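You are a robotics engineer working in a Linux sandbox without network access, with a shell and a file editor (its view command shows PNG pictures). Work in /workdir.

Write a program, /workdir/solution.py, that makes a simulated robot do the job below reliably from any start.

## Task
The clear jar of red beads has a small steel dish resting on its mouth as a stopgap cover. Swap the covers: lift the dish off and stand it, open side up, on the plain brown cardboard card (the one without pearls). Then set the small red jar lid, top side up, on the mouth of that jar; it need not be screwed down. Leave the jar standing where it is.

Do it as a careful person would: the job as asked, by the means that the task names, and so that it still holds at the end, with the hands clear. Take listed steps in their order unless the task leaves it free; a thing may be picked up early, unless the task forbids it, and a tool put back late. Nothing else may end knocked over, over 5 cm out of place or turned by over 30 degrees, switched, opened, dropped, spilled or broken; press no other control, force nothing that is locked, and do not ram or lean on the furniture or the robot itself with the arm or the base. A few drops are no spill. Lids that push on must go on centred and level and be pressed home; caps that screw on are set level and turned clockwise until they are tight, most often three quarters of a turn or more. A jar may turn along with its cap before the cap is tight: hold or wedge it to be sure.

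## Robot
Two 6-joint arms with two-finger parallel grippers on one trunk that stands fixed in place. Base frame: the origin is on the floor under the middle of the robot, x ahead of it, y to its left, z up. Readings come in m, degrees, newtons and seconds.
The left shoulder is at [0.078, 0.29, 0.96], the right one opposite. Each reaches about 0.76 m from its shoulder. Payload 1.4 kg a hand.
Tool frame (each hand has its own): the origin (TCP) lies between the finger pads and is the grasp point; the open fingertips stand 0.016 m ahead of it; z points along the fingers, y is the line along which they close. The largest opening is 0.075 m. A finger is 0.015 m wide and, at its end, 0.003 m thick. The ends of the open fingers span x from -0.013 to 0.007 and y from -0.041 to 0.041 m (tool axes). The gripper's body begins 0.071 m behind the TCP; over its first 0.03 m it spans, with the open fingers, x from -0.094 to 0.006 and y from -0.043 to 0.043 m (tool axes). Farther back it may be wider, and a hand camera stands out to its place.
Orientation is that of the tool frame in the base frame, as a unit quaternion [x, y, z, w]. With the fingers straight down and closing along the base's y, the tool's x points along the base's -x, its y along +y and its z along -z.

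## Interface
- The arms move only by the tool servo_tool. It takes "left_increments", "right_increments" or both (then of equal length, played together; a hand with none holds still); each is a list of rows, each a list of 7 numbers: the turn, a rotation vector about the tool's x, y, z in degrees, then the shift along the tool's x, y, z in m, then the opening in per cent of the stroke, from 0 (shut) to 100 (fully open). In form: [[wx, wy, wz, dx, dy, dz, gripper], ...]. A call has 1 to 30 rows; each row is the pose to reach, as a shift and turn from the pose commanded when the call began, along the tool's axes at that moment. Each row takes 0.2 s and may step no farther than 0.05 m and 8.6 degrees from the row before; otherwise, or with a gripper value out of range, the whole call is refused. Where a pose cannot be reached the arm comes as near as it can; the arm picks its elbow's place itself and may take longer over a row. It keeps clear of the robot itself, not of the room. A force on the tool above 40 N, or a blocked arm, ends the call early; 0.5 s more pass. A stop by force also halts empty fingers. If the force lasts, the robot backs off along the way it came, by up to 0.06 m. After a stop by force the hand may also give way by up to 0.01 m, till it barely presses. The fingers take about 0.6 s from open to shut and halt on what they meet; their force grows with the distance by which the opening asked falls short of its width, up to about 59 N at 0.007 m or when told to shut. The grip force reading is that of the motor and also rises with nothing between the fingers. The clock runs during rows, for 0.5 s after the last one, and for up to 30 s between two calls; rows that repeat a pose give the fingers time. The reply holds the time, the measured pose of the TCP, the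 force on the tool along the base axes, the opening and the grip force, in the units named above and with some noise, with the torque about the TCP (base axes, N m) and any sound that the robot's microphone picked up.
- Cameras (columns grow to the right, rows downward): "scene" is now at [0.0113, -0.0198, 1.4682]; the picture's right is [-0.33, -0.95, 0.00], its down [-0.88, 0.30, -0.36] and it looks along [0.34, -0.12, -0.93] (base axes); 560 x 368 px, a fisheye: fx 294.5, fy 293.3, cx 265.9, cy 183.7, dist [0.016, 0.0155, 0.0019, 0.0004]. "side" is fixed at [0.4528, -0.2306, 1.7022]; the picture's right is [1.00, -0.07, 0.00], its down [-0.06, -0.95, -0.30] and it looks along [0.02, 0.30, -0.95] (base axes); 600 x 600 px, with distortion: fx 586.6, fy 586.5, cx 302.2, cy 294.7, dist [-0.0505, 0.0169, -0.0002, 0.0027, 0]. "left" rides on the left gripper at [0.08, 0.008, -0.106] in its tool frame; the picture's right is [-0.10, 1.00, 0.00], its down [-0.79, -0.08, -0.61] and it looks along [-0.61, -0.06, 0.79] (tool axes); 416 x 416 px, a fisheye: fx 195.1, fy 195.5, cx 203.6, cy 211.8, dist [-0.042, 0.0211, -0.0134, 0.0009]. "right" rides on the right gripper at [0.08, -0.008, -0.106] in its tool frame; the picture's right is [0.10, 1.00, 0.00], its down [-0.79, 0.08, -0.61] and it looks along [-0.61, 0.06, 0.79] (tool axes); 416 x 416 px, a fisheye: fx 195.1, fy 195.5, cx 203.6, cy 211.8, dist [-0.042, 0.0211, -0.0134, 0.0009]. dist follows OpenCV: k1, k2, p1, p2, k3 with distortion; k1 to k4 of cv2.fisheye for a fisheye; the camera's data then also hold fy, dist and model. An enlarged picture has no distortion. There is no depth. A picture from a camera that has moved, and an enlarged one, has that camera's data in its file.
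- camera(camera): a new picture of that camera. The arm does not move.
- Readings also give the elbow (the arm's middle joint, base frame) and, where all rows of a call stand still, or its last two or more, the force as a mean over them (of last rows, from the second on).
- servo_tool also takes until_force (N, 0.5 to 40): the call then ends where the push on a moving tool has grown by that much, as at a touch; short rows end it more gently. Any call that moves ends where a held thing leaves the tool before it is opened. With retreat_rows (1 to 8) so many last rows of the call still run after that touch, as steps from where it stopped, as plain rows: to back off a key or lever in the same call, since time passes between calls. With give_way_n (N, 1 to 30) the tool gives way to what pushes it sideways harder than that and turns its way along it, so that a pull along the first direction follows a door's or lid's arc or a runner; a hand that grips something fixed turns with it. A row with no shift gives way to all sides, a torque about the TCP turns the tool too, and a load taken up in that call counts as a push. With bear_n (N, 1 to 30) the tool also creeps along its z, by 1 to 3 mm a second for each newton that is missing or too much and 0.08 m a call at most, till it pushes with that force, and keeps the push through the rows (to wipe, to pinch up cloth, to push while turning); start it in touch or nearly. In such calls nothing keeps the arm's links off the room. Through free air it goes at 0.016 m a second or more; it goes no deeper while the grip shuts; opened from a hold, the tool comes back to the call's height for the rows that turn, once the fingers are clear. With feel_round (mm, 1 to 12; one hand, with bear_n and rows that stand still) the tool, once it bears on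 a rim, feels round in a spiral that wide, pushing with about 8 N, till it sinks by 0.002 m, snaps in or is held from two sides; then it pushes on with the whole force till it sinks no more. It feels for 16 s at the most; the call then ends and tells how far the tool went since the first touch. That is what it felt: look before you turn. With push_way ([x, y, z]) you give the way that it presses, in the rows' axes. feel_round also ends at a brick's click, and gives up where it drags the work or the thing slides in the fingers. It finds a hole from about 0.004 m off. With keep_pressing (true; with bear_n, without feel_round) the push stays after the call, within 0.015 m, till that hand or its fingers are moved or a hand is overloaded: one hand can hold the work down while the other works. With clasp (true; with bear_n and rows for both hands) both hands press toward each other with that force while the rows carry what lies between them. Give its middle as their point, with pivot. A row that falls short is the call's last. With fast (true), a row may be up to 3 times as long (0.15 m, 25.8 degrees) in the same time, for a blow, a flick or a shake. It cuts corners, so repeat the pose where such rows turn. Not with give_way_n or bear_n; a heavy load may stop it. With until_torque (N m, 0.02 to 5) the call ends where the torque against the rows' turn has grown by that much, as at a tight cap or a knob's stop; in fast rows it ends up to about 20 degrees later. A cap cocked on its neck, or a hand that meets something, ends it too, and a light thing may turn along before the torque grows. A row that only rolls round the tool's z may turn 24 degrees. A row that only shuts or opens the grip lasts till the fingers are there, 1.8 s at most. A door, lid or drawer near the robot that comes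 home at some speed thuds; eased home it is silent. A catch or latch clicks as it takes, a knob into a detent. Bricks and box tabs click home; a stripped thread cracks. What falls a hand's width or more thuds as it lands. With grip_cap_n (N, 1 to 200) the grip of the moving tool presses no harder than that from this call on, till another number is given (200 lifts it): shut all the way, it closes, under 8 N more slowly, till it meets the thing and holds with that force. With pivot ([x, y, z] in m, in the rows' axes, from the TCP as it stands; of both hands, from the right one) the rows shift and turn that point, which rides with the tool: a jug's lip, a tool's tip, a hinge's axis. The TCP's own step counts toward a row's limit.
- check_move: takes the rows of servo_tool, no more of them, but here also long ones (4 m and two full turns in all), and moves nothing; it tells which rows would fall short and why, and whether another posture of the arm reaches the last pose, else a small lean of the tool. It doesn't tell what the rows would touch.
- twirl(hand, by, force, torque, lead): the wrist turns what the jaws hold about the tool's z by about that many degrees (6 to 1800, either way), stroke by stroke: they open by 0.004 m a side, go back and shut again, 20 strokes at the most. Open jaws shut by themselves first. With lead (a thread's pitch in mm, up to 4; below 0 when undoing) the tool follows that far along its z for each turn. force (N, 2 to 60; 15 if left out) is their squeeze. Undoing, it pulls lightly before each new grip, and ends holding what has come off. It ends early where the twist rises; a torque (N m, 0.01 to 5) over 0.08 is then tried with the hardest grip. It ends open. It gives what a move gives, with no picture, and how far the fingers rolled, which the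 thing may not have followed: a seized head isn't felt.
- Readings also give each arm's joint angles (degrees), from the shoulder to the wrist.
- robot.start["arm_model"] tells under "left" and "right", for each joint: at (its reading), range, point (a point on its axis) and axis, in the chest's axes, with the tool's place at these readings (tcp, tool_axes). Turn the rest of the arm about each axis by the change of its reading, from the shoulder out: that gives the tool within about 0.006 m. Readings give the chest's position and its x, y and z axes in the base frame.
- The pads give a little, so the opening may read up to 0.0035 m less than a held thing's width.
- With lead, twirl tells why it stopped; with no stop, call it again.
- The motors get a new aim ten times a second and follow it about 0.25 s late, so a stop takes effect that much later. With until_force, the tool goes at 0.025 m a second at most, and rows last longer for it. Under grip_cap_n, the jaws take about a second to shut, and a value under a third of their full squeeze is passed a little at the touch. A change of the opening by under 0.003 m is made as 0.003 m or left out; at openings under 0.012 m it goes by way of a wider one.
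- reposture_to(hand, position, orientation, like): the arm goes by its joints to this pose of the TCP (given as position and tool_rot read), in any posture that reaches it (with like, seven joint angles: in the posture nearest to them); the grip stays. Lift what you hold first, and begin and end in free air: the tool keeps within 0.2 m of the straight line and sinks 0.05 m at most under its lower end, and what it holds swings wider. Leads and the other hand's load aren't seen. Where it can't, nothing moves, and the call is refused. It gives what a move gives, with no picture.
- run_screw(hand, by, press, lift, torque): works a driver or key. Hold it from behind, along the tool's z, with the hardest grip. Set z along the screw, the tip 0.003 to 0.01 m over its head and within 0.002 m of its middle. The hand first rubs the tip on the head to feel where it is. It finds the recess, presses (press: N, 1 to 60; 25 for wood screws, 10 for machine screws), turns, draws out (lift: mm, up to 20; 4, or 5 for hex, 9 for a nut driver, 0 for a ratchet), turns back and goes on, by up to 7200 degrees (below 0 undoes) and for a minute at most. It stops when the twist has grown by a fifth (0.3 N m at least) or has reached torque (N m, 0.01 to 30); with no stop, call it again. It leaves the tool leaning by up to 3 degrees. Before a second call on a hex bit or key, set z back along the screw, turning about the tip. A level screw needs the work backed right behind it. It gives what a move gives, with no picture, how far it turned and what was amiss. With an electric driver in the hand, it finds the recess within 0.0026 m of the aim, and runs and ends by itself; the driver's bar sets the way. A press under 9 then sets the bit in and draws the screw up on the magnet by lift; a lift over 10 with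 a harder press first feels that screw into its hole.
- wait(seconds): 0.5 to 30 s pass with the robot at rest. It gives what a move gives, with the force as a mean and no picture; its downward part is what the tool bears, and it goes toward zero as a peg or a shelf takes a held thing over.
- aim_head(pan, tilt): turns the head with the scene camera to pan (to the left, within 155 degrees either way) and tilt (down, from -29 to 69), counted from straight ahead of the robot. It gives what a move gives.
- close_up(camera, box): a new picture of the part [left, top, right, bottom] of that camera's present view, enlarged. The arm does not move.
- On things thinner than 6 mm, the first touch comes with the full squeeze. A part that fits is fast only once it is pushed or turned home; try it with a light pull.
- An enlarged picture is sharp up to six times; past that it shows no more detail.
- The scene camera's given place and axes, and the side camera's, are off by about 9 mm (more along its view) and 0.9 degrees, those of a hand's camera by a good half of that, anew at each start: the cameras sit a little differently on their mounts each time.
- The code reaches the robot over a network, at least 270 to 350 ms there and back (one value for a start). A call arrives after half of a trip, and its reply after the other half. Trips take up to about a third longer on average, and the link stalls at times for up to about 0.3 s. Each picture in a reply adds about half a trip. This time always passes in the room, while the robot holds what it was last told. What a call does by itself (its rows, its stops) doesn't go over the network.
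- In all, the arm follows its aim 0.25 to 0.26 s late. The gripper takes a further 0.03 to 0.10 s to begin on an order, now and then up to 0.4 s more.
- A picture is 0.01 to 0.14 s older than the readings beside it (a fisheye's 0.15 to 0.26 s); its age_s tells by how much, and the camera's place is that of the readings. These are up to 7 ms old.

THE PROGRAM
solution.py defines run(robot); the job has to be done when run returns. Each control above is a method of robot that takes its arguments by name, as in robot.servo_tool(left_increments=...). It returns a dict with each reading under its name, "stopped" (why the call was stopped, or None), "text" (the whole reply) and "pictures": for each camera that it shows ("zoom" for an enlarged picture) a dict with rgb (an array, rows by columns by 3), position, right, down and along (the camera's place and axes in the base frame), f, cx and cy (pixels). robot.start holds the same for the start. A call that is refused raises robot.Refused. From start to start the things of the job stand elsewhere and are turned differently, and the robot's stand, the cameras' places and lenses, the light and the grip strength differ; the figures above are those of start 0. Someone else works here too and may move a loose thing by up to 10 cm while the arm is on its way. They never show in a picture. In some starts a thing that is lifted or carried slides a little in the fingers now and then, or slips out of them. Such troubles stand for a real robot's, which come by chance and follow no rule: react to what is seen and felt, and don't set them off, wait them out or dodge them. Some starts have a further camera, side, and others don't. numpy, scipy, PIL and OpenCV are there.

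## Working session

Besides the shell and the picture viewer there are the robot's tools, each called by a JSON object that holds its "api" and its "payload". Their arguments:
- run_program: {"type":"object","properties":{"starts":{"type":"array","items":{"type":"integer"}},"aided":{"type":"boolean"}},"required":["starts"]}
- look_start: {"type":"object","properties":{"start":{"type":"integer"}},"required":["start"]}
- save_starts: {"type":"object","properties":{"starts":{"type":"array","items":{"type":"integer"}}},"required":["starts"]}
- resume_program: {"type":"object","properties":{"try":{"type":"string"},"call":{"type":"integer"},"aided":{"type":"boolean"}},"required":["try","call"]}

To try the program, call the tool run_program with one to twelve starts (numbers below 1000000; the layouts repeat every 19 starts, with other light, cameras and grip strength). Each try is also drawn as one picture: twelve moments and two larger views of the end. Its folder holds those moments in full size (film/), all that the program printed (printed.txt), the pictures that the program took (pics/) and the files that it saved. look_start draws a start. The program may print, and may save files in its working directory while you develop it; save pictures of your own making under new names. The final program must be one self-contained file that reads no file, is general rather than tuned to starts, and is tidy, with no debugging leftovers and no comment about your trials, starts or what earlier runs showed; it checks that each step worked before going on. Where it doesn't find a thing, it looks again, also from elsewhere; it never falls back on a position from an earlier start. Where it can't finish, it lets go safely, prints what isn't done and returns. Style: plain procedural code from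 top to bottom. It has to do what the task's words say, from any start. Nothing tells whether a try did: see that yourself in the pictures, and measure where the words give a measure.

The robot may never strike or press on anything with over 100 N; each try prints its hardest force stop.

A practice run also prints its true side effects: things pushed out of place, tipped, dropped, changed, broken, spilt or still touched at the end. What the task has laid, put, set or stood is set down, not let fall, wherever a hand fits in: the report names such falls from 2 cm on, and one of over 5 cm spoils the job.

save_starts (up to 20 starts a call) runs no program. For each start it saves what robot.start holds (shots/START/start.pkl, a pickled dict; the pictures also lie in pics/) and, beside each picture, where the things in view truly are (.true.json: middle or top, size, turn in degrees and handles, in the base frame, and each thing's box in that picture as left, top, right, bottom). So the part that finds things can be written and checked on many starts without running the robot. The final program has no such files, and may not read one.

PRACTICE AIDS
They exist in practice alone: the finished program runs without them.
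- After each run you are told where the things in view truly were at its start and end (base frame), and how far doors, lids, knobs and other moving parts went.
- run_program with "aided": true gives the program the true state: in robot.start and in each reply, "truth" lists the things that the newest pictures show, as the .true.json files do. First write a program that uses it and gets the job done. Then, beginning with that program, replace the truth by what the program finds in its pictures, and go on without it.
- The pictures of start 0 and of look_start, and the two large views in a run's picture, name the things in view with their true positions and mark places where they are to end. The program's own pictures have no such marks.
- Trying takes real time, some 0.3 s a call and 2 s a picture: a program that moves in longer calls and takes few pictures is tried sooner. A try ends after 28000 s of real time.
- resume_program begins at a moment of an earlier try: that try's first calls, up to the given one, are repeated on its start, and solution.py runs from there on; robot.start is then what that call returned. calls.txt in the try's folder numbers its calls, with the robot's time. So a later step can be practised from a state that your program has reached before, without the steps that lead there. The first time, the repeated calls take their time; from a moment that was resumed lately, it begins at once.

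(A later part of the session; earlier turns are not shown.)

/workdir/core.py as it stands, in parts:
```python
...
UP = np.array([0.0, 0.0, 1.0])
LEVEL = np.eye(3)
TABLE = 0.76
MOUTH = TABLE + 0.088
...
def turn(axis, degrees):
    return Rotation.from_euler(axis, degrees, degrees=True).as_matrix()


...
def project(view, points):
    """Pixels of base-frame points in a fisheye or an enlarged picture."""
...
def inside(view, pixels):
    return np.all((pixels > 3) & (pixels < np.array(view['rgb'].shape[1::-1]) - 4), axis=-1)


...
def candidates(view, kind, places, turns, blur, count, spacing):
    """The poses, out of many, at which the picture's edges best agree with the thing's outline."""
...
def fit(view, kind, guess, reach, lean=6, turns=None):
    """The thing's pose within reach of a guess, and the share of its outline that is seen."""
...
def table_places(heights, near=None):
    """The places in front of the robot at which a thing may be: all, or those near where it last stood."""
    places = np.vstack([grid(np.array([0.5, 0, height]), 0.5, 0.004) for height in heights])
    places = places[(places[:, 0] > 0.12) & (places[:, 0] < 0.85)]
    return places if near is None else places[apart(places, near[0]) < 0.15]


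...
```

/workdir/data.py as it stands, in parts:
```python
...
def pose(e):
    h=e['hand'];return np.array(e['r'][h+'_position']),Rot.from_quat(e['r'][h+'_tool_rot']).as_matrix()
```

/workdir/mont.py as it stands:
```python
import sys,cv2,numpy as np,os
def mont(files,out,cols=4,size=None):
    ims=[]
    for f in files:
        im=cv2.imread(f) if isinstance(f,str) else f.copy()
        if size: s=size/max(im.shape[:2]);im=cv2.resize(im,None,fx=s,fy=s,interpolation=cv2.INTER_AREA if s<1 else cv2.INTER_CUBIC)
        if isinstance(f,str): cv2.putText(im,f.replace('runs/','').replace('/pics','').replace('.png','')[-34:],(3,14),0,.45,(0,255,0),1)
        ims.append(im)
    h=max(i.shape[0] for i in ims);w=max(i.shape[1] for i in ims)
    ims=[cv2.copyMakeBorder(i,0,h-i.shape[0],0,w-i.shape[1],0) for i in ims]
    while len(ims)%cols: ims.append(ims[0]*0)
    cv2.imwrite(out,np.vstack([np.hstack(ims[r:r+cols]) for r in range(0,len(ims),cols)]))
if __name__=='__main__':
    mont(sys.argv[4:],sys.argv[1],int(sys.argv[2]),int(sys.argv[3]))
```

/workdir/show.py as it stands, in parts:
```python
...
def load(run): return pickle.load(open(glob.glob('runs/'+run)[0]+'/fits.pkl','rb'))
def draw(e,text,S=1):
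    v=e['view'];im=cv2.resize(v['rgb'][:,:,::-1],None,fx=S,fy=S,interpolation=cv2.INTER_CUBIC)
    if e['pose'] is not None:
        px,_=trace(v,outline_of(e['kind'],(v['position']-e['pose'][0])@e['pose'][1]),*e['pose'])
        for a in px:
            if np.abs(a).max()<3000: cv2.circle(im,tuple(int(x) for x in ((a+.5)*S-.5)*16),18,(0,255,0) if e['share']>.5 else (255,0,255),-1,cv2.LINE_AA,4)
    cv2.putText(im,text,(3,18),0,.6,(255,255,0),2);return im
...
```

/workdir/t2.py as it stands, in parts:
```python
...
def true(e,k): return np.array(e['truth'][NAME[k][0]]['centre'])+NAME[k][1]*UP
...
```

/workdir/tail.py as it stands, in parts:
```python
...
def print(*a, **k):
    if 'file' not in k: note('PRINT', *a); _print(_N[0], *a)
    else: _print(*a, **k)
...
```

View /workdir/runs/042_start246/film.png

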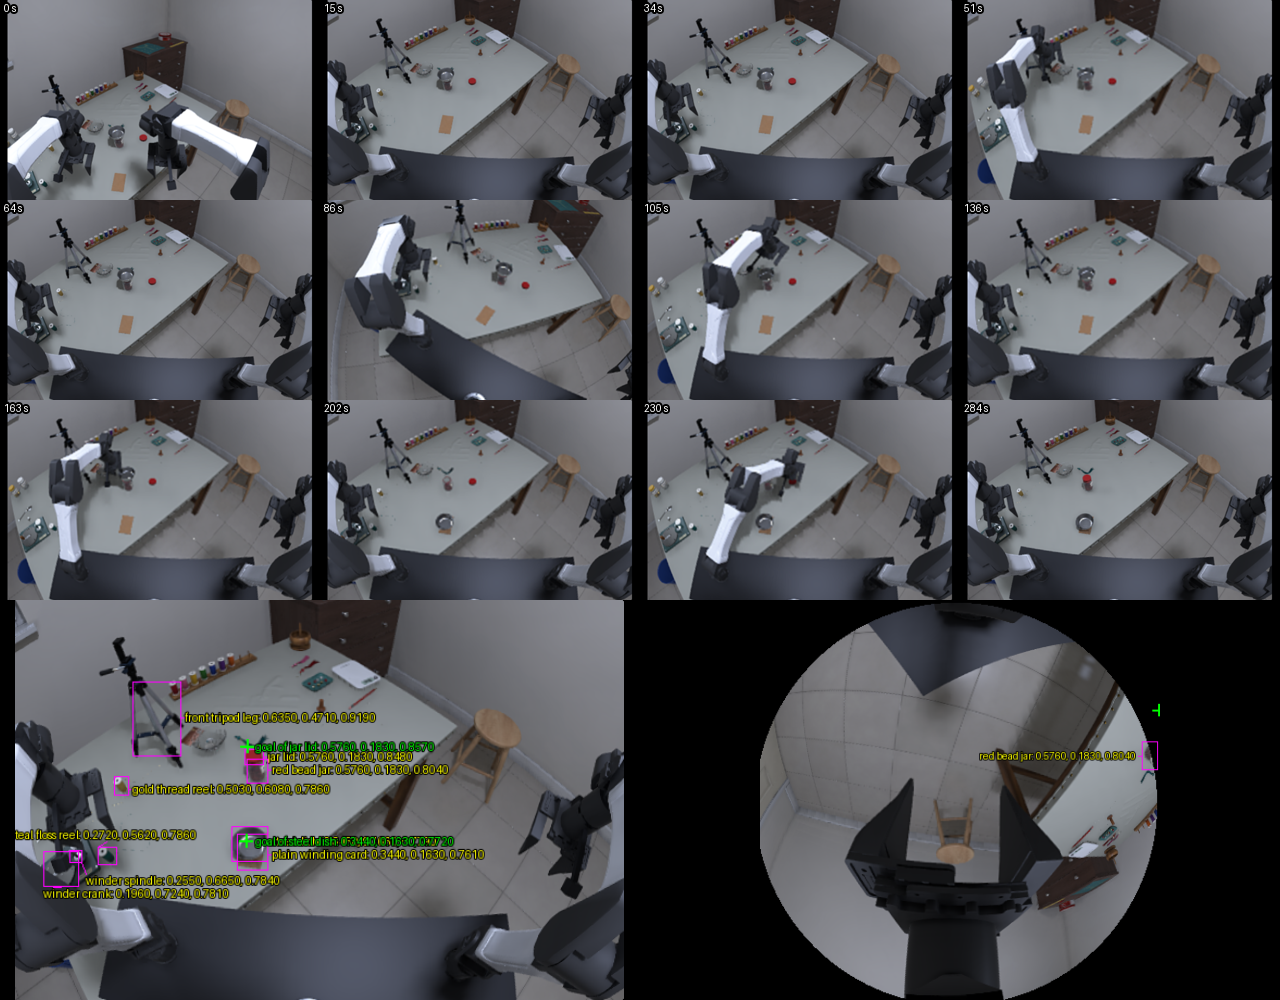

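```bash
cd /workdir && P=runs/042_start246/pics; ls $P/*.png | sed -n 1,75p | xargs -n1 basename | tr '\n' ' '; python mont.py /tmp/m246.png 5 300 $P/008_zoom.png $P/009_zoom.png $P/010_zoom.png $P/011_zoom.png $P/012_zoom.png $P/013_zoom.png $P/018_zoom.png $P/022_zoom.png $P/024_zoom.png $P/046_zoom.png $P/057_zoom.png $P/058_zoom.png $P/059_zoom.png $P/060_zoom.png $P/061_zoom.png; cat tail.py; cat ed.py; ls *.py; ls shots | wc -l
```

```text
000_left.png 000_right.png 000_scene.png 000_side.png 001_zoom.png 002_zoom.png 007_scene.png 008_zoom.png 009_zoom.png 010_zoom.png 011_zoom.png 012_zoom.png 013_zoom.png 016_scene.png 017_zoom.png 018_zoom.png 022_zoom.png 024_zoom.png 031_scene.png 032_zoom.png 033_zoom.png 034_zoom.png 035_zoom.png 036_zoom.png 037_zoom.png 040_scene.png 041_zoom.png 042_zoom.png 046_zoom.png 048_zoom.png 055_scene.png 056_zoom.png 057_zoom.png 058_zoom.png 059_zoom.png 060_zoom.png 061_zoom.png 064_scene.png 065_zoom.png 066_zoom.png 067_zoom.png 068_zoom.png 069_zoom.png 071_scene.png 072_zoom.png 074_scene.png 075_zoom.png 076_zoom.png 077_zoom.png 078_zoom.png 081_left.png 082_zoom.png 083_zoom.png 085_left.png 086_zoom.png 087_zoom.png 091_right.png 092_zoom.png 093_zoom.png 096_right.png 100_scene.png 101_zoom.png 102_zoom.png 106_zoom.png 109_zoom.png 111_zoom.png 114_zoom.png 124_scene.png 125_zoom.png 126_zoom.png 127_zoom.png 128_zoom.png 129_zoom.png 130_zoom.png 132_scene.png 

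# ---- development wrapper
import pickle, sys, traceback
np.set_printoptions(precision=1, suppress=True, linewidth=170)
_F = open('notes.txt', 'w'); _LOG = []; _T = {}; _N = [0]
def note(*a): print(_N[0], *a, file=_F, flush=True)
class _Robot:
    def __init__(s, r): s._r = r; s.start = r.start; s.Refused = r.Refused
    def __getattr__(s, n):
        def call(**k):
            r = getattr(s._r, n)(**k); _N[0] += 1
            for t in r.get('truth', []): _T[t['name']] = t
            if r.get('stopped'): note('STOP', r['text'][:300])
            return r
        return call
_fit, _move, _lj, _run, _inspect, _pick, _cand, _lift = fit, move, jar_under_lid, run, stands_on, pick, candidates, lift_off
_NAME = {'lid': ('jar lid', -.0065), 'jar': ('red bead jar', .044), 'dish': ('steel dish', -.0175), 'card': ('plain winding card', .001)}
def fit(view, kind, guess, reach, **k):
    pose, share = _fit(view, kind, guess, reach, **k)
    who = sys._getframe(1).f_code.co_name + '<' + sys._getframe(2).f_code.co_name
    t = _T.get(_NAME.get(kind, (0,))[0])
    note('fit', len(_LOG), who, kind, 'share %.2f' % share, 'at', pose[0] * 1000, 'moved', (pose[0] - guess[0]) * 1000, 'tilt', np.degrees(pose[1][:2, 2]),
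         *(('err', (pose[0] - t['centre'] - _NAME[kind][1] * UP) * 1000, t.get('tilt')) if t else ()))
    _LOG.append(dict(call=_N[0], who=who, view=dict(view), kind=kind, guess=guess, reach=reach, k=k, pose=pose, share=share, truth=t))
    return pose, share
def candidates(view, kind, places, turns, blur, count, spacing):
    out = _cand(view, kind, places, turns, blur, count, spacing)
    if sys._getframe(1).f_code.co_name == 'hunt':
        note('hunt', len(_LOG), kind, [p[0] * 1000 for p in out])
        _LOG.append(dict(call=_N[0], who='wide', view=dict(view), kind=kind, pose=out[0] if out else None, share=0))
    return out
def move(arm, pose, **k):
    before = arm.pose[0]
    try: _move(arm, pose, **k)
    finally: note('  move', sys._getframe(1).f_code.co_name, arm.name[0], 'at', arm.pose[0] * 1000, 'by', (arm.pose[0] - before) * 1000, 'lead', (arm.aim[0] - arm.pose[0]) * 1000, 'gap %.1f' % (arm.gap * 1000), 'elb %.0f' % joints(arm, arm.pose)[1])
def stands_on(*a, **k):
    r = _inspect(*a, **k); note('INSPECT', a[1], r); return r
def lift_off(arm):
    note('LIFT'); r = _lift(arm); note('LIFTED', r); return r
def jar_under_lid(arm, jar):
    jar = _lj(arm, jar)
    if jar is None: note('LOST'); return None
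    off = relative(jar, load_pose(arm))
    note('OFFSET', off[0] * 1000, 'lid tilt', np.degrees(relative(jar, load_pose(arm))[1][:2, 2]), 'jar', np.degrees(jar[1][:2, 2]), 'grip', arm.grip[0] * 1000)
    return jar
def pick(arm, kind, place, grip, yaw, obstacles):
    note('PICK', kind, arm.name, place * 1000, 'yaw %.0f tilt %.0f' % (yaw, angle_between(grip[1][2], -UP)), 'grip', grip[0] * 1000, 'ease %.0f' % ease(arm, tool_pose(grip, (place, turn('z', yaw)))))
    r = _pick(arm, kind, place, grip, yaw, obstacles)
    note('PICKED', arm.grip[0] * 1000, 'tilt %.0f' % angle_between(arm.grip[1][2], -UP)); return r
_print = print
def print(*a, **k):
    if 'file' not in k: note('PRINT', *a); _print(_N[0], *a)
    else: _print(*a, **k)
def run(robot):
    try: _run(_Robot(robot))
    except Exception: print(traceback.format_exc())
    finally: pickle.dump(_LOG, open('fits.pkl', 'wb'))
def edit(pairs,f='core.py'):
    s=open(f).read()
    for a,b in pairs:
        assert s.count(a)==1,(s.count(a),a)
        s=s.replace(a,b)
    open(f,'w').write(s)
def func(name,new,f='core.py'):
    s=open(f).read();a=s.index('\ndef '+name+'(')+1;b=s.find('\n\n\n',a)
    if b<0: b=len(s)
    open(f,'w').write(s[:a]+new.strip('\n')+s[b:] if new else s[:a]+s[b+3:])
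camtest.py
core.py
core_v1.py
core_v2.py
core_v3.py
core_v4.py
core_v5.py
core_v6.py
core_v7.py
core_v8.py
ctl.py
data.py
dev.py
dg.py
draft_aided.py
draw.py
e1.py
e2.py
e3.py
e4.py
ed.py
fault.py
hk.py
kin.py
mk.py
mont.py
pl.py
pl2.py
plan.py
plot.py
probe.py
rel.py
sh.py
show.py
showlog.py
sl.py
solution.py
t1.py
t10.py
t11.py
t12.py
t13.py
t14.py
t15.py
t2.py
t3.py
t4.py
t5.py
t6.py
t7.py
t8.py
t9.py
tab.py
tail.py
vis.py
20
```

View /tmp/m246.png

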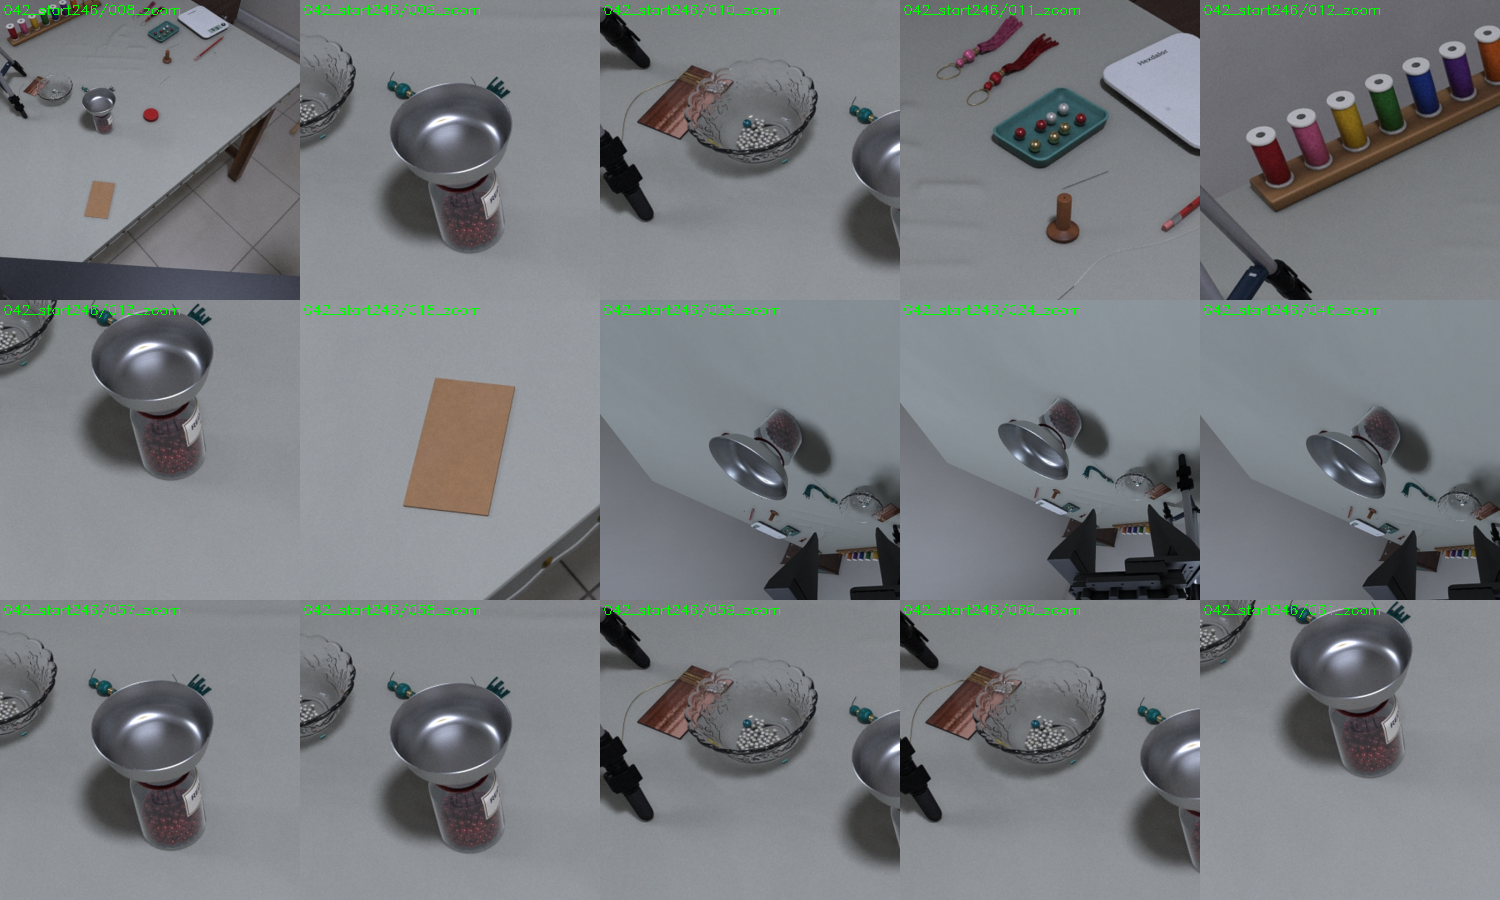

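```bash
cd /workdir && P=runs/042_start246/pics; cat $P/022_zoom.json; echo; cat show.py; cat dg.py; cat data.py | head -60; ls -d runs/*start18 runs/*start{37,56,75,94,113,132,151,170,189,208,227} 2>/dev/null; python mont.py /tmp/m246b.png 4 380 $P/022_zoom.png $P/102_zoom.png $P/106_zoom.png $P/109_zoom.png $P/111_zoom.png $P/114_zoom.png $P/138_zoom.png $P/140_zoom.png 2>&1 | tail -1;  ls $P/*.png | sed -n 75,100p | xargs -n1 basename | tr '\n' ' '
```

```text
{"position": [0.4525, 0.3309, 0.9965], "right": [-0.0576, 0.9805, -0.1876], "down": [0.3445, 0.1959, 0.9181], "along": [0.937, -0.0117, -0.3491], "f": 157.5, "cx": 337.6, "cy": 337.6, "age_s": 0.199}
import sys,pickle,re,glob,numpy as np,cv2
from core import *
from mont import mont
def load(run): return pickle.load(open(glob.glob('runs/'+run)[0]+'/fits.pkl','rb'))
def draw(e,text,S=1):
    v=e['view'];im=cv2.resize(v['rgb'][:,:,::-1],None,fx=S,fy=S,interpolation=cv2.INTER_CUBIC)
    if e['pose'] is not None:
        px,_=trace(v,outline_of(e['kind'],(v['position']-e['pose'][0])@e['pose'][1]),*e['pose'])
        for a in px:
            if np.abs(a).max()<3000: cv2.circle(im,tuple(int(x) for x in ((a+.5)*S-.5)*16),18,(0,255,0) if e['share']>.5 else (255,0,255),-1,cv2.LINE_AA,4)
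    cv2.putText(im,text,(3,18),0,.6,(255,255,0),2);return im
if __name__=='__main__':
    ims=[]
    for spec in sys.argv[3:]:
        run,sel=spec.split(':');L=load(run)
        for i,e in enumerate(L):
            if (re.fullmatch(r'[\d,-]+',sel) and any(int(r.split('-')[0])<=i<=int(r.split('-')[-1]) for r in sel.split(','))) or re.search(sel,e['who']+' '+e['kind']):
                ims.append(draw(e,'%s #%d %s %.2f'%(run.split('start')[-1],i,e['kind'],e['share'])))
    mont(ims,'pics/m.png',int(sys.argv[1]),int(sys.argv[2]));print(len(ims))
import sys,glob,re,collections
for d in sorted(glob.glob('runs/%s_*'%sys.argv[1])):
    L=open(d+'/notes.txt').read().splitlines()
    sh=collections.defaultdict(list)
    for l in L:
        m=re.search(r' fit \d+ (\S+)<\S+ (\S+) share (\S+)',l)
        if m and m[1]!='hunt': sh[m[1][:5]+':'+m[2][:3]].append(float(m[3]))
    picks=[re.search(r'tilt (\d+)',l)[1]+(l.split()[3][0] if ' PICK ' in l else '') for l in L if ' PICK' in l]
    off=[l for l in L if 'OFFSET' in l]
    last=re.sub(r'\s+',' ',off[-1].split('OFFSET')[1].split('jar')[0]) if off else ''
    s=int(d.split('start')[1])
    print(s,'L%d'%(s%19),'/'.join(picks),'looks',len(off),'lift',sum(l.endswith(' LIFT') for l in L),'insp',len(sh['stand:dis']),len(sh['stand:lid']),last,' '.join('%s %.2f'%(k,min(v)) for k,v in sh.items() if v and min(v)<0.72))
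import pickle,glob,re,numpy as np
from scipy.spatial.transform import Rotation as Rot
def load(pat,runs='runs/*'):
    out=[]
    for r in sorted(glob.glob(runs)):
        try: L=pickle.load(open(r+'/log.pkl','rb'))
        except FileNotFoundError: continue
        for e in L:
            if re.search(pat,e['tag']): e['run']=r[5:];e['hand']=e['tag'].replace(':',' ').split()[-1];out.append(e)
    return out
def pose(e):
    h=e['hand'];return np.array(e['r'][h+'_position']),Rot.from_quat(e['r'][h+'_tool_rot']).as_matrix()
runs/010_start18
runs/021_start132
runs/033_start18
AttributeError: 'NoneType' object has no attribute 'shape'
132_scene.png 133_zoom.png 134_zoom.png 137_zoom.png 140_zoom.png 142_zoom.png 144_zoom.png 146_zoom.png 148_zoom.png 153_zoom.png 154_zoom.png 157_zoom.png 158_zoom.png 160_zoom.png 161_zoom.png 164_zoom.png 165_zoom.png 177_zoom.png 183_scene.png 184_zoom.png 185_zoom.png 187_scene.png 188_zoom.png 189_zoom.png 190_zoom.png 194_zoom.png 
```

```bash
cd /workdir && P=runs/042_start246/pics; python mont.py /tmp/m246b.png 4 380 $P/022_zoom.png $P/102_zoom.png $P/106_zoom.png $P/109_zoom.png $P/111_zoom.png $P/114_zoom.png $P/137_zoom.png $P/140_zoom.png; for n in 022 024 046 106 109 111 137 140; do cat $P/${n}_zoom.json; echo; done; cat $P/000_left.json; grep -n -B1 -A6 "PICK dish" runs/033_start18/notes.txt runs/021_start132/notes.txt | cut -c1-220 | head -40
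```

```text
{"position": [0.4525, 0.3309, 0.9965], "right": [-0.0576, 0.9805, -0.1876], "down": [0.3445, 0.1959, 0.9181], "along": [0.937, -0.0117, -0.3491], "f": 157.5, "cx": 337.6, "cy": 337.6, "age_s": 0.199}
{"position": [0.4524, 0.3308, 0.9964], "right": [-0.0575, 0.9805, -0.1877], "down": [0.345, 0.1959, 0.9179], "along": [0.9369, -0.0119, -0.3495], "f": 141.6, "cx": 303.4, "cy": 303.4, "age_s": 0.184}
{"position": [0.4536, 0.3296, 0.9933], "right": [-0.0582, 0.9802, -0.1894], "down": [0.3384, 0.1978, 0.92], "along": [0.9392, -0.0105, -0.3431], "f": 156.2, "cx": 334.8, "cy": 334.8, "age_s": 0.204}
{"position": [0.4898, 0.2124, 0.9508], "right": [0.5663, 0.7746, 0.2813], "down": [0.1859, -0.4527, 0.8721], "along": [0.8029, -0.4415, -0.4004], "f": 268.0, "cx": 172.0, "cy": 457.2, "age_s": 0.207}
{"position": [0.4928, 0.1985, 1.0008], "right": [0.5957, 0.7643, 0.2471], "down": [0.2509, -0.4693, 0.8467], "along": [0.763, -0.4423, -0.4713], "f": 440.9, "cx": 171.8, "cy": 538.4, "age_s": 0.188}
{"position": [0.4954, 0.1993, 0.9458], "right": [0.6146, 0.7584, 0.2171], "down": [0.3116, -0.4862, 0.8164], "along": [0.7247, -0.4342, -0.5351], "f": 381.7, "cx": 105.6, "cy": 437.1, "age_s": 0.199}
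{"position": [0.4369, 0.219, 1.0032], "right": [0.0031, 0.9802, -0.1979], "down": [0.4332, 0.177, 0.8837], "along": [0.9013, -0.0885, -0.4241], "f": 269.1, "cx": 285.1, "cy": 404.3, "age_s": 0.181}
{"position": [0.4656, 0.2341, 0.9821], "right": [0.0146, 0.9819, -0.1889], "down": [0.4315, 0.1642, 0.887], "along": [0.902, -0.0945, -0.4214], "f": 441.8, "cx": 306.7, "cy": 407.8, "age_s": 0.185}
{"position": [0.2062, 0.2813, 1.0818], "right": [0.0962, 0.9953, 0.0056], "down": [0.7857, -0.0794, 0.6134], "along": [0.6111, -0.0545, -0.7897], "f": 195.1, "cx": 203.6, "cy": 211.8, "fy": 195.5, "dist": [-0.042, 0.0211, -0.0134, 0.0009], "model": "fisheye", "age_s": 0.21}runs/033_start18/notes.txt-13-16 fit 9 hunt<survey card share 1.00 at [358.7 161.7 761.2] moved [-1.3 -2.3  1.2] tilt [-0.3 -0.1] err [14.7 -1.3 -0.8] 0
runs/033_start18/notes.txt:14:16 PICK dish left [590.8 182.  848. ] yaw 7 tilt 33 grip [ 17.8 -34.9  38.8] ease 52
runs/033_start18/notes.txt-15-17   move move l at [579.1 227.5 961.9] by [ 362.3 -190.8  -66.8] lead [ 2.  -2.3 -1.9] gap 75.1 elb 50
runs/033_start18/notes.txt-16-18   move move l at [581.5 226.7 947.4] by [  2.4  -0.8 -14.5] lead [-0.4 -1.5 -6.7] gap 75.1 elb 53
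runs/033_start18/notes.txt-17-19 fit 10 sight<sight dish share 0.87 at [581.2 183.6 847.3] moved [-9.6  1.6 -0.7] tilt [-0.8 -0.9] err [ 4.2 -0.4 -0.2] 0
runs/033_start18/notes.txt-18-20   move move l at [570.2 226.3 913.3] by [-11.2  -0.8 -34.3] lead [-0.  -1.8  5.4] gap 38.0 elb 62
runs/033_start18/notes.txt-19-21 fit 11 sight<sight dish share 0.78 at [580.3 183.1 848.6] moved [-0.9 -0.5  1.3] tilt [-1.1 -0.9] err [ 3.3 -0.9  1.1] 0
runs/033_start18/notes.txt-20-22   move move l at [569.1 225.9 906.7] by [-1.  -1.1 -6.6] lead [ 0.6 -1.9  5.5] gap 38.0 elb 66
--
runs/021_start132/notes.txt-8-12 fit 5 hunt<survey card share 1.00 at [343.8 160.6 761.9] moved [-0.2  0.6  1.9] tilt [-1.3  1.5]
runs/021_start132/notes.txt:9:12 PICK dish left [578.4 182.4 848. ] yaw -23 tilt 33 grip [17.8 34.9 38.8] ease 50
runs/021_start132/notes.txt-10-13   move travel l at [556.5 146.3 963.1] by [ 338.  -273.2  -67.9] lead [ 1.1 -3.1 -3.1] gap 74.9
runs/021_start132/notes.txt-11-14   move travel l at [557.5 144.2 947. ] by [  1.   -2.1 -16.1] lead [ 0.1 -1.  -6.3] gap 74.9
runs/021_start132/notes.txt-12-15 fit 6 sight<pick dish share 0.79 at [580.7 181.2 849.3] moved [ 2.2 -1.2  1.3] tilt [ 0.1 -1.1]
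runs/021_start132/notes.txt-13-16   move steer l at [559.4 140.8 924.2] by [  2.2  -3.1 -23.1] lead [ 1.1 -0.7 -4.5] gap 37.9
runs/021_start132/notes.txt-14-17 fit 7 sight<pick dish share 0.77 at [580.6 180.9 849.4] moved [-0.1 -0.2  0.1] tilt [-0.3 -0.8]
runs/021_start132/notes.txt-15-18   move steer l at [559.9 140.7 901.6] by [  1.    0.  -22.8] lead [ 1.2 -0.3  0.2] gap 37.9
```

View /tmp/m246b.png

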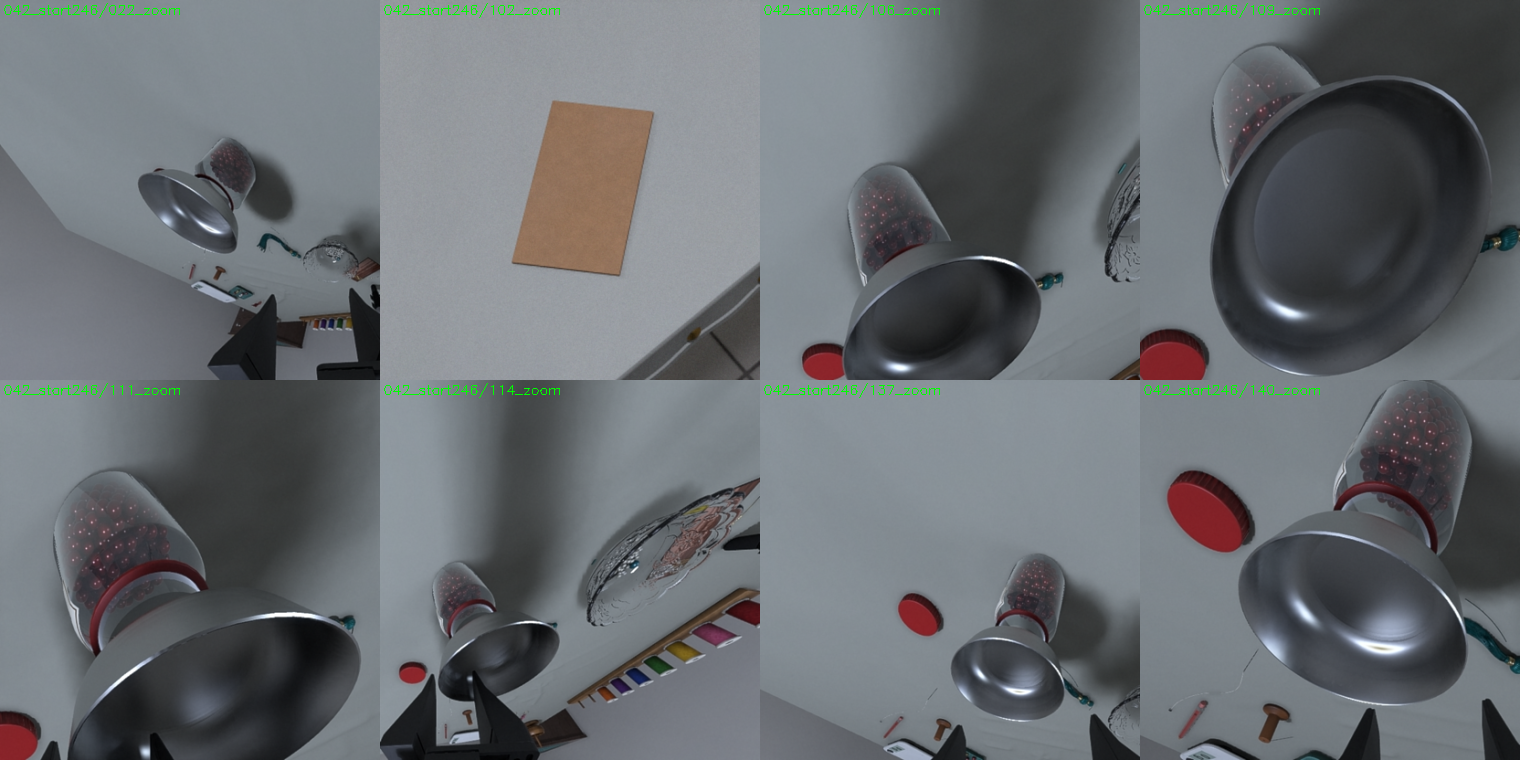

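```bash
cd /workdir && cat > r1.py <<'E'
import json,cv2,numpy as np,sys
import core
from core import *
from show import draw
from mont import mont
np.set_printoptions(precision=3,suppress=True)
def pic(run,n):
    import glob
    f=glob.glob('runs/%s/pics/%03d_*.json'%(run,n))[0]
    v={k:(np.array(x) if isinstance(x,list) else x) for k,x in json.load(open(f)).items()}
    v['rgb']=cv2.imread(f[:-5]+'.png')[:,:,::-1].copy();return v
if __name__=='__main__':
    ims=[]
    for w,hs in ((8,[MOUTH]),(32,[MOUTH,TABLE]),(56,[MOUTH,TABLE]),(125,[MOUTH,TABLE])):
        wide=pic('042_start246',w);places=table_places(hs)
        px=project(wide,places+.004*UP);lk=inside(wide,px)
        for i,st in enumerate(candidates(wide,'dish',places[lk],[LEVEL],1.6,5,.04)):
            v=pic('042_start246',w+1+i);pose,share=fit(v,'dish',st,.02,lean=3)
            print(w,i,st[0],pose[0],'%.2f'%share)
            ims.append(draw(dict(view=v,kind='dish',pose=pose,share=share),'%d %.2f z%.3f'%(w+1+i,share,pose[0][2])))
    mont(ims,'/tmp/m.png',5,300)
E
python r1.py
```

```text
8 0 [0.552 0.164 0.848] [0.566 0.167 0.832] 0.58
8 1 [0.568 0.284 0.848] [0.578 0.279 0.858] 0.58
8 2 [0.832 0.004 0.848] [ 0.835 -0.007  0.838] 0.41
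8 3 [0.848 0.408 0.848] [0.85  0.406 0.85 ] 0.37
8 4 [0.488 0.156 0.848] [0.5   0.157 0.853] 0.38
32 0 [0.624 0.188 0.76 ] [0.622 0.184 0.758] 0.53
32 1 [0.556 0.164 0.848] [0.566 0.167 0.833] 0.53
32 2 [0.568 0.284 0.848] [0.573 0.277 0.863] 0.55
32 3 [0.836 0.016 0.848] [0.839 0.01  0.846] 0.32
32 4 [0.648 0.32  0.76 ] [0.657 0.313 0.769] 0.53
56 0 [0.624 0.188 0.76 ] [0.618 0.188 0.767] 0.58
56 1 [0.552 0.164 0.848] [0.566 0.167 0.832] 0.55
56 2 [0.568 0.284 0.848] [0.579 0.279 0.855] 0.56
56 3 [0.644 0.316 0.76 ] [0.659 0.317 0.758] 0.48
56 4 [0.548 0.176 0.76 ] [0.552 0.181 0.768] 0.43
125 0 [0.636 0.184 0.76 ] [0.626 0.186 0.769] 0.59
125 1 [0.556 0.16  0.848] [0.573 0.165 0.836] 0.63
125 2 [0.58  0.28  0.848] [0.585 0.281 0.851] 0.57
125 3 [0.64 0.32 0.76] [0.657 0.312 0.77 ] 0.51
125 4 [0.836 0.008 0.848] [ 0.832 -0.007  0.841] 0.35
```

View /tmp/m.png

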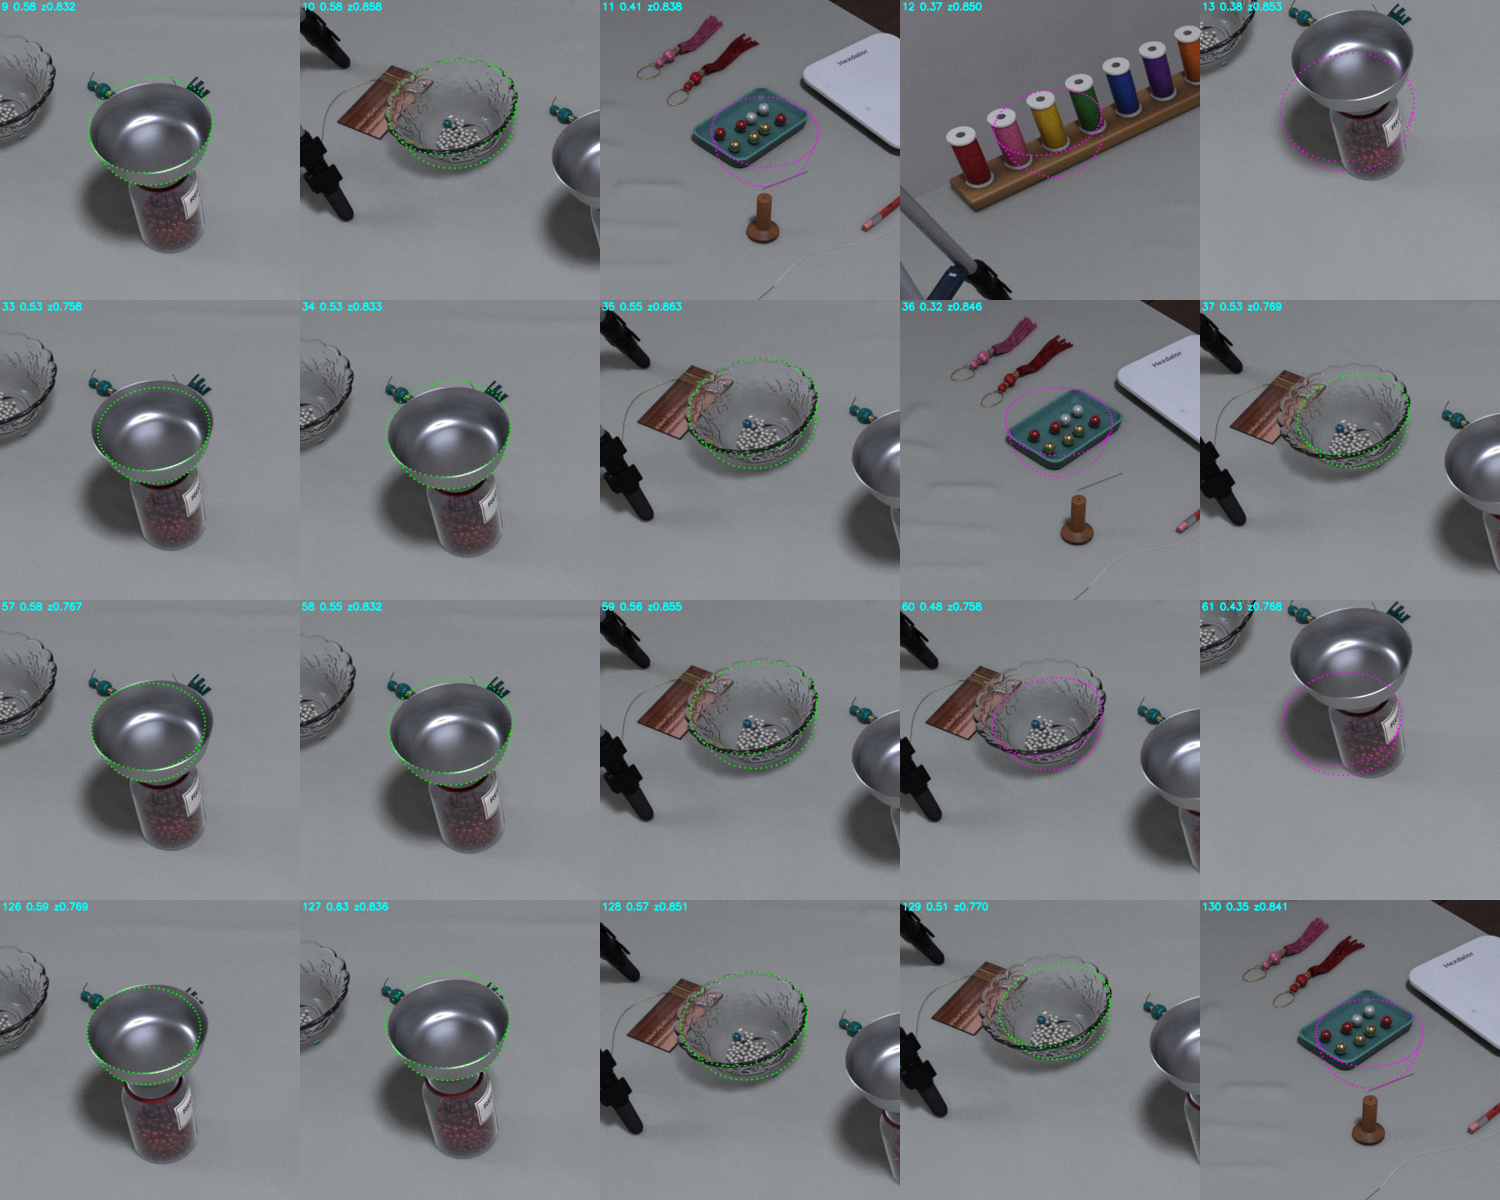

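{"api": "save_starts", "payload": {"starts": [246,241]}}

```text
shots/246: start.pkl, pics/000_scene.true.json, pics/000_right.true.json, pics/000_left.true.json, pics/000_side.true.json
shots/241: start.pkl, pics/000_scene.true.json, pics/000_right.true.json, pics/000_left.true.json, pics/000_side.true.json
```

```bash
cd /workdir && cat > r2.py <<'E'
from r1 import *
ims=[]
for n,g in ((9,[.552,.164,.848]),(127,[.556,.16,.848])):
    v=pic('042_start246',n);print({k:x for k,x in v.items() if k!='rgb'},v['rgb'].shape)
    for lean,turns in ((3,None),(10,None),(6,[turn('xy',[x,y]) for x in (-8,0,8) for y in (-16,-8,0,8,16)])):
        pose,share=fit(v,'dish',(np.array(g),LEVEL),.02,lean=lean,turns=turns)
        print(n,lean,pose[0],np.degrees(pose[1][:2,2]),'%.2f'%share)
        ims.append(draw(dict(view=v,kind='dish',pose=pose,share=share),'%d %.2f z%.3f'%(n,share,pose[0][2])))
mont(ims,'/tmp/m.png',3,500)
E
python r2.py; cat runs/042_start246/pics/007_scene.json; echo; cat runs/021_start132/pics/007_scene.json; echo; grep -h "hunt<survey dish" runs/0[23]*/notes.txt | awk '{print $7}' | sort -n | uniq -c
```

```text
{'position': array([0.029, 0.004, 1.481]), 'right': array([ 0.051, -0.999,  0.   ]), 'down': array([-0.848, -0.043, -0.529]), 'along': array([ 0.528,  0.027, -0.849]), 'f': 2089.0, 'cx': 631.2, 'cy': 583.6, 'age_s': 0.202} (560, 560, 3)
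9 3 [0.566 0.167 0.832] [-0.554  0.089] 0.58
9 10 [0.541 0.159 0.853] [ 4.119 -3.539] 0.50
9 6 [0.568 0.167 0.824] [5.322 2.782] 0.57
{'position': array([0.03 , 0.004, 1.481]), 'right': array([ 0.052, -0.999,  0.   ]), 'down': array([-0.847, -0.044, -0.53 ]), 'along': array([ 0.529,  0.028, -0.848]), 'f': 2089.0, 'cx': 616.7, 'cy': 591.1, 'age_s': 0.206} (560, 560, 3)
127 3 [0.573 0.165 0.836] [-0.888 -0.639] 0.63
127 10 [0.573 0.166 0.836] [-0.873 -0.713] 0.63
127 6 [0.573 0.166 0.836] [-0.908 -0.579] 0.60
{"position": [0.0295, 0.0039, 1.481], "right": [0.0507, -0.9987, 0.0], "down": [-0.8476, -0.043, -0.5289], "along": [0.5282, 0.0268, -0.8487], "f": 294.5, "cx": 265.9, "cy": 183.7, "fy": 293.3, "dist": [0.016, 0.0155, 0.0019, 0.0004], "model": "fisheye", "age_s": 0.208}
{"position": [0.0294, 0.0041, 1.4809], "right": [0.0539, -0.9985, 0.0], "down": [-0.8477, -0.0458, -0.5285], "along": [0.5277, 0.0285, -0.8489], "f": 294.5, "cx": 265.9, "cy": 183.7, "fy": 293.3, "dist": [0.016, 0.0155, 0.0019, 0.0004], "model": "fisheye", "age_s": 0.192}
      1 0.25
      1 0.26
      2 0.27
      2 0.28
      2 0.29
      3 0.30
      1 0.31
      1 0.32
      4 0.33
      2 0.34
      9 0.35
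      9 0.36
      1 0.37
      7 0.38
      3 0.39
      5 0.40
      5 0.41
      5 0.42
      9 0.43
      5 0.44
      2 0.45
      5 0.46
      3 0.48
      1 0.50
      5 0.51
      3 0.52
      1 0.53
      4 0.54
      1 0.55
      3 0.56
      2 0.57
      1 0.58
      1 0.59
      1 0.61
      4 0.64
      1 0.71
      2 0.72
      1 0.73
      1 0.74
      1 0.75
      2 0.77
      5 0.78
      4 0.79
      6 0.80
      4 0.81
      6 0.82
      1 0.83
      2 0.84
      3 0.85
      8 0.86
      2 0.87
      3 0.88
      4 0.89
      2 0.90
      5 0.91
      1 0.92
```

View /tmp/m.png

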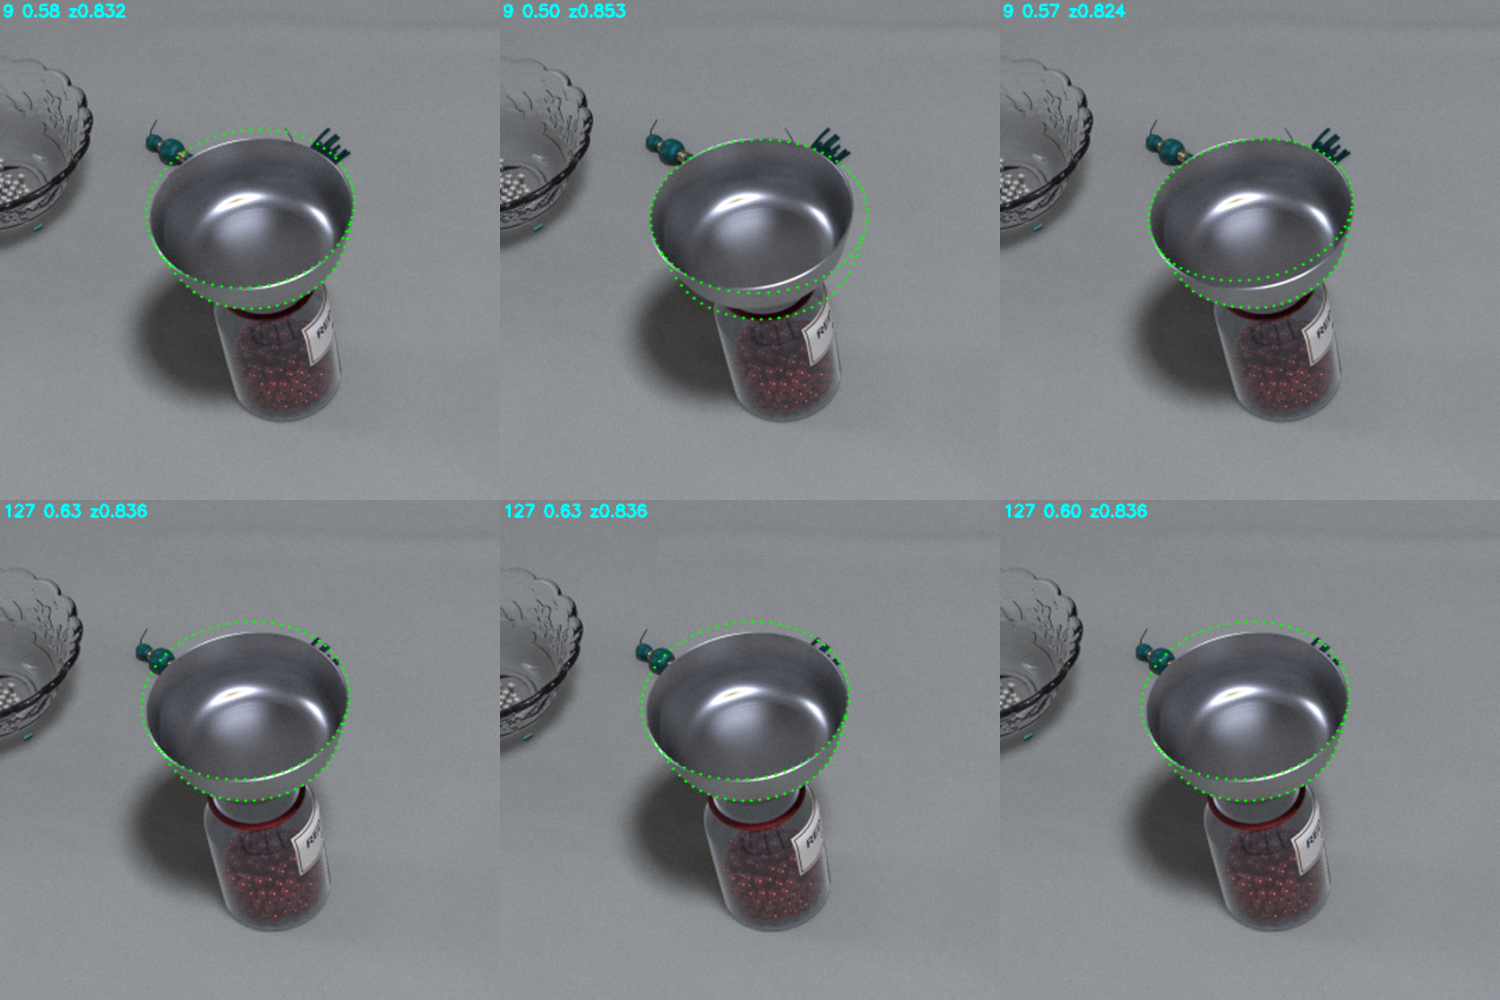

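```bash
cd /workdir && python - <<'E'
import json
for f in ('246',):
    d=json.load(open('shots/%s/pics/000_scene.true.json'%f))
    for t in (d if isinstance(d,list) else d.get('things',d)): 
        if any(k in t['name'] for k in('dish','jar','card','bowl')): print(t)
E
cat > r3.py <<'E'
import pickle,glob,numpy as np
out=[]
for r in sorted(glob.glob('runs/0[1-4]*')):
    try: L=pickle.load(open(r+'/fits.pkl','rb'))
    except Exception as e: continue
    for i,e in enumerate(L):
        if e['who'].startswith('hunt<') : 
            e=dict(e);e['run']=r[5:];e['i']=i;out.append(e)
print(len(out));pickle.dump(out,open('/tmp/hunts.pkl','wb'))
import collections
print(collections.Counter((e['who'],e['kind']) for e in out))
for k in('dish','card','lid','jar'):
    print(k,' '.join('%s:%.0f'%(e['run'].split('start')[1],e['pose'][0][2]*1000) for e in out if e['kind']==k and e['who']=='hunt<survey' and e['share']>.7 and e['run'][:3] in('021','030','031','034')))
E
python r3.py; nproc; free -g | head -2
```

```text
{'name': 'steel dish', 'centre': [0.577, 0.184, 0.865], 'size': [0.09, 0.088, 0.035], 'yaw': 16.0, 'tilt': 0, 'foot_top_z': [0.848, 0.883], 'box': [184, 231, 216, 257]}
{'name': 'plain winding card', 'centre': [0.344, 0.163, 0.761], 'size': [0.1, 0.06, 0.002], 'yaw': 177.0, 'tilt': 0, 'foot_top_z': [0.76, 0.762], 'box': [188, 318, 220, 354]}
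{'name': 'jar lid', 'centre': [0.628, 0.048, 0.766], 'size': [0.046, 0.046, 0.013], 'yaw': -45.0, 'tilt': 0, 'foot_top_z': [0.76, 0.773], 'box': [243, 247, 257, 261]}
{'name': 'red bead jar', 'centre': [0.577, 0.184, 0.804], 'size': [0.054, 0.054, 0.088], 'yaw': 16.0, 'tilt': 0, 'foot_top_z': [0.76, 0.848], 'box': [195, 252, 215, 274]}
1043
Counter({('hunt<survey', 'jar'): 265, ('hunt<survey', 'dish'): 224, ('hunt<survey', 'lid'): 205, ('hunt<survey', 'card'): 127, ('hunt<search', 'dish'): 111, ('hunt<search', 'jar'): 64, ('hunt<search', 'lid'): 31, ('hunt<search', 'card'): 14, ('hunt<find_target', 'jar'): 2})
dish 114:829 115:864 116:831 121:856 122:841 124:836 126:854 127:838 129:836 130:766 130:828 131:844 132:843 133:827 152:855 171:837 190:831 209:840 228:831 134:852 136:823 137:848 138:841 139:837 140:858 142:833 144:836 145:846 147:840 148:854 149:863
card 114:757 115:787 116:763 121:780 122:764 124:750 126:777 127:759 129:763 130:751 130:751 131:774 132:762 133:749 152:777 171:759 190:754 209:762 228:756 134:773 136:748 137:775 138:768 139:750 140:780 142:754 144:753 145:774 147:768 148:779 149:779
lid 114:747 115:817 115:784 116:748 116:835 116:835 116:834 116:835 121:775 122:757 122:841 124:755 126:771 127:755 129:752 130:741 131:766 131:848 131:848 131:848 131:849 132:763 133:747 152:776 171:753 190:750 209:759 228:750 134:769 136:740 137:766 138:760 139:755 140:777 142:753 144:753 145:766 147:756 148:774 149:780
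jar 114:836 115:868 116:839 121:863 122:847 124:842 126:860 127:842 129:843 130:830 131:856 132:849 133:832 152:859 171:840 190:836 209:844 228:838 134:857 136:829 137:855 138:845 139:844 140:863 142:840 144:843 145:854 147:846 148:860 149:868
2
               total        used        free      shared  buff/cache   available
Mem:               3           0           1           0           1           3
```

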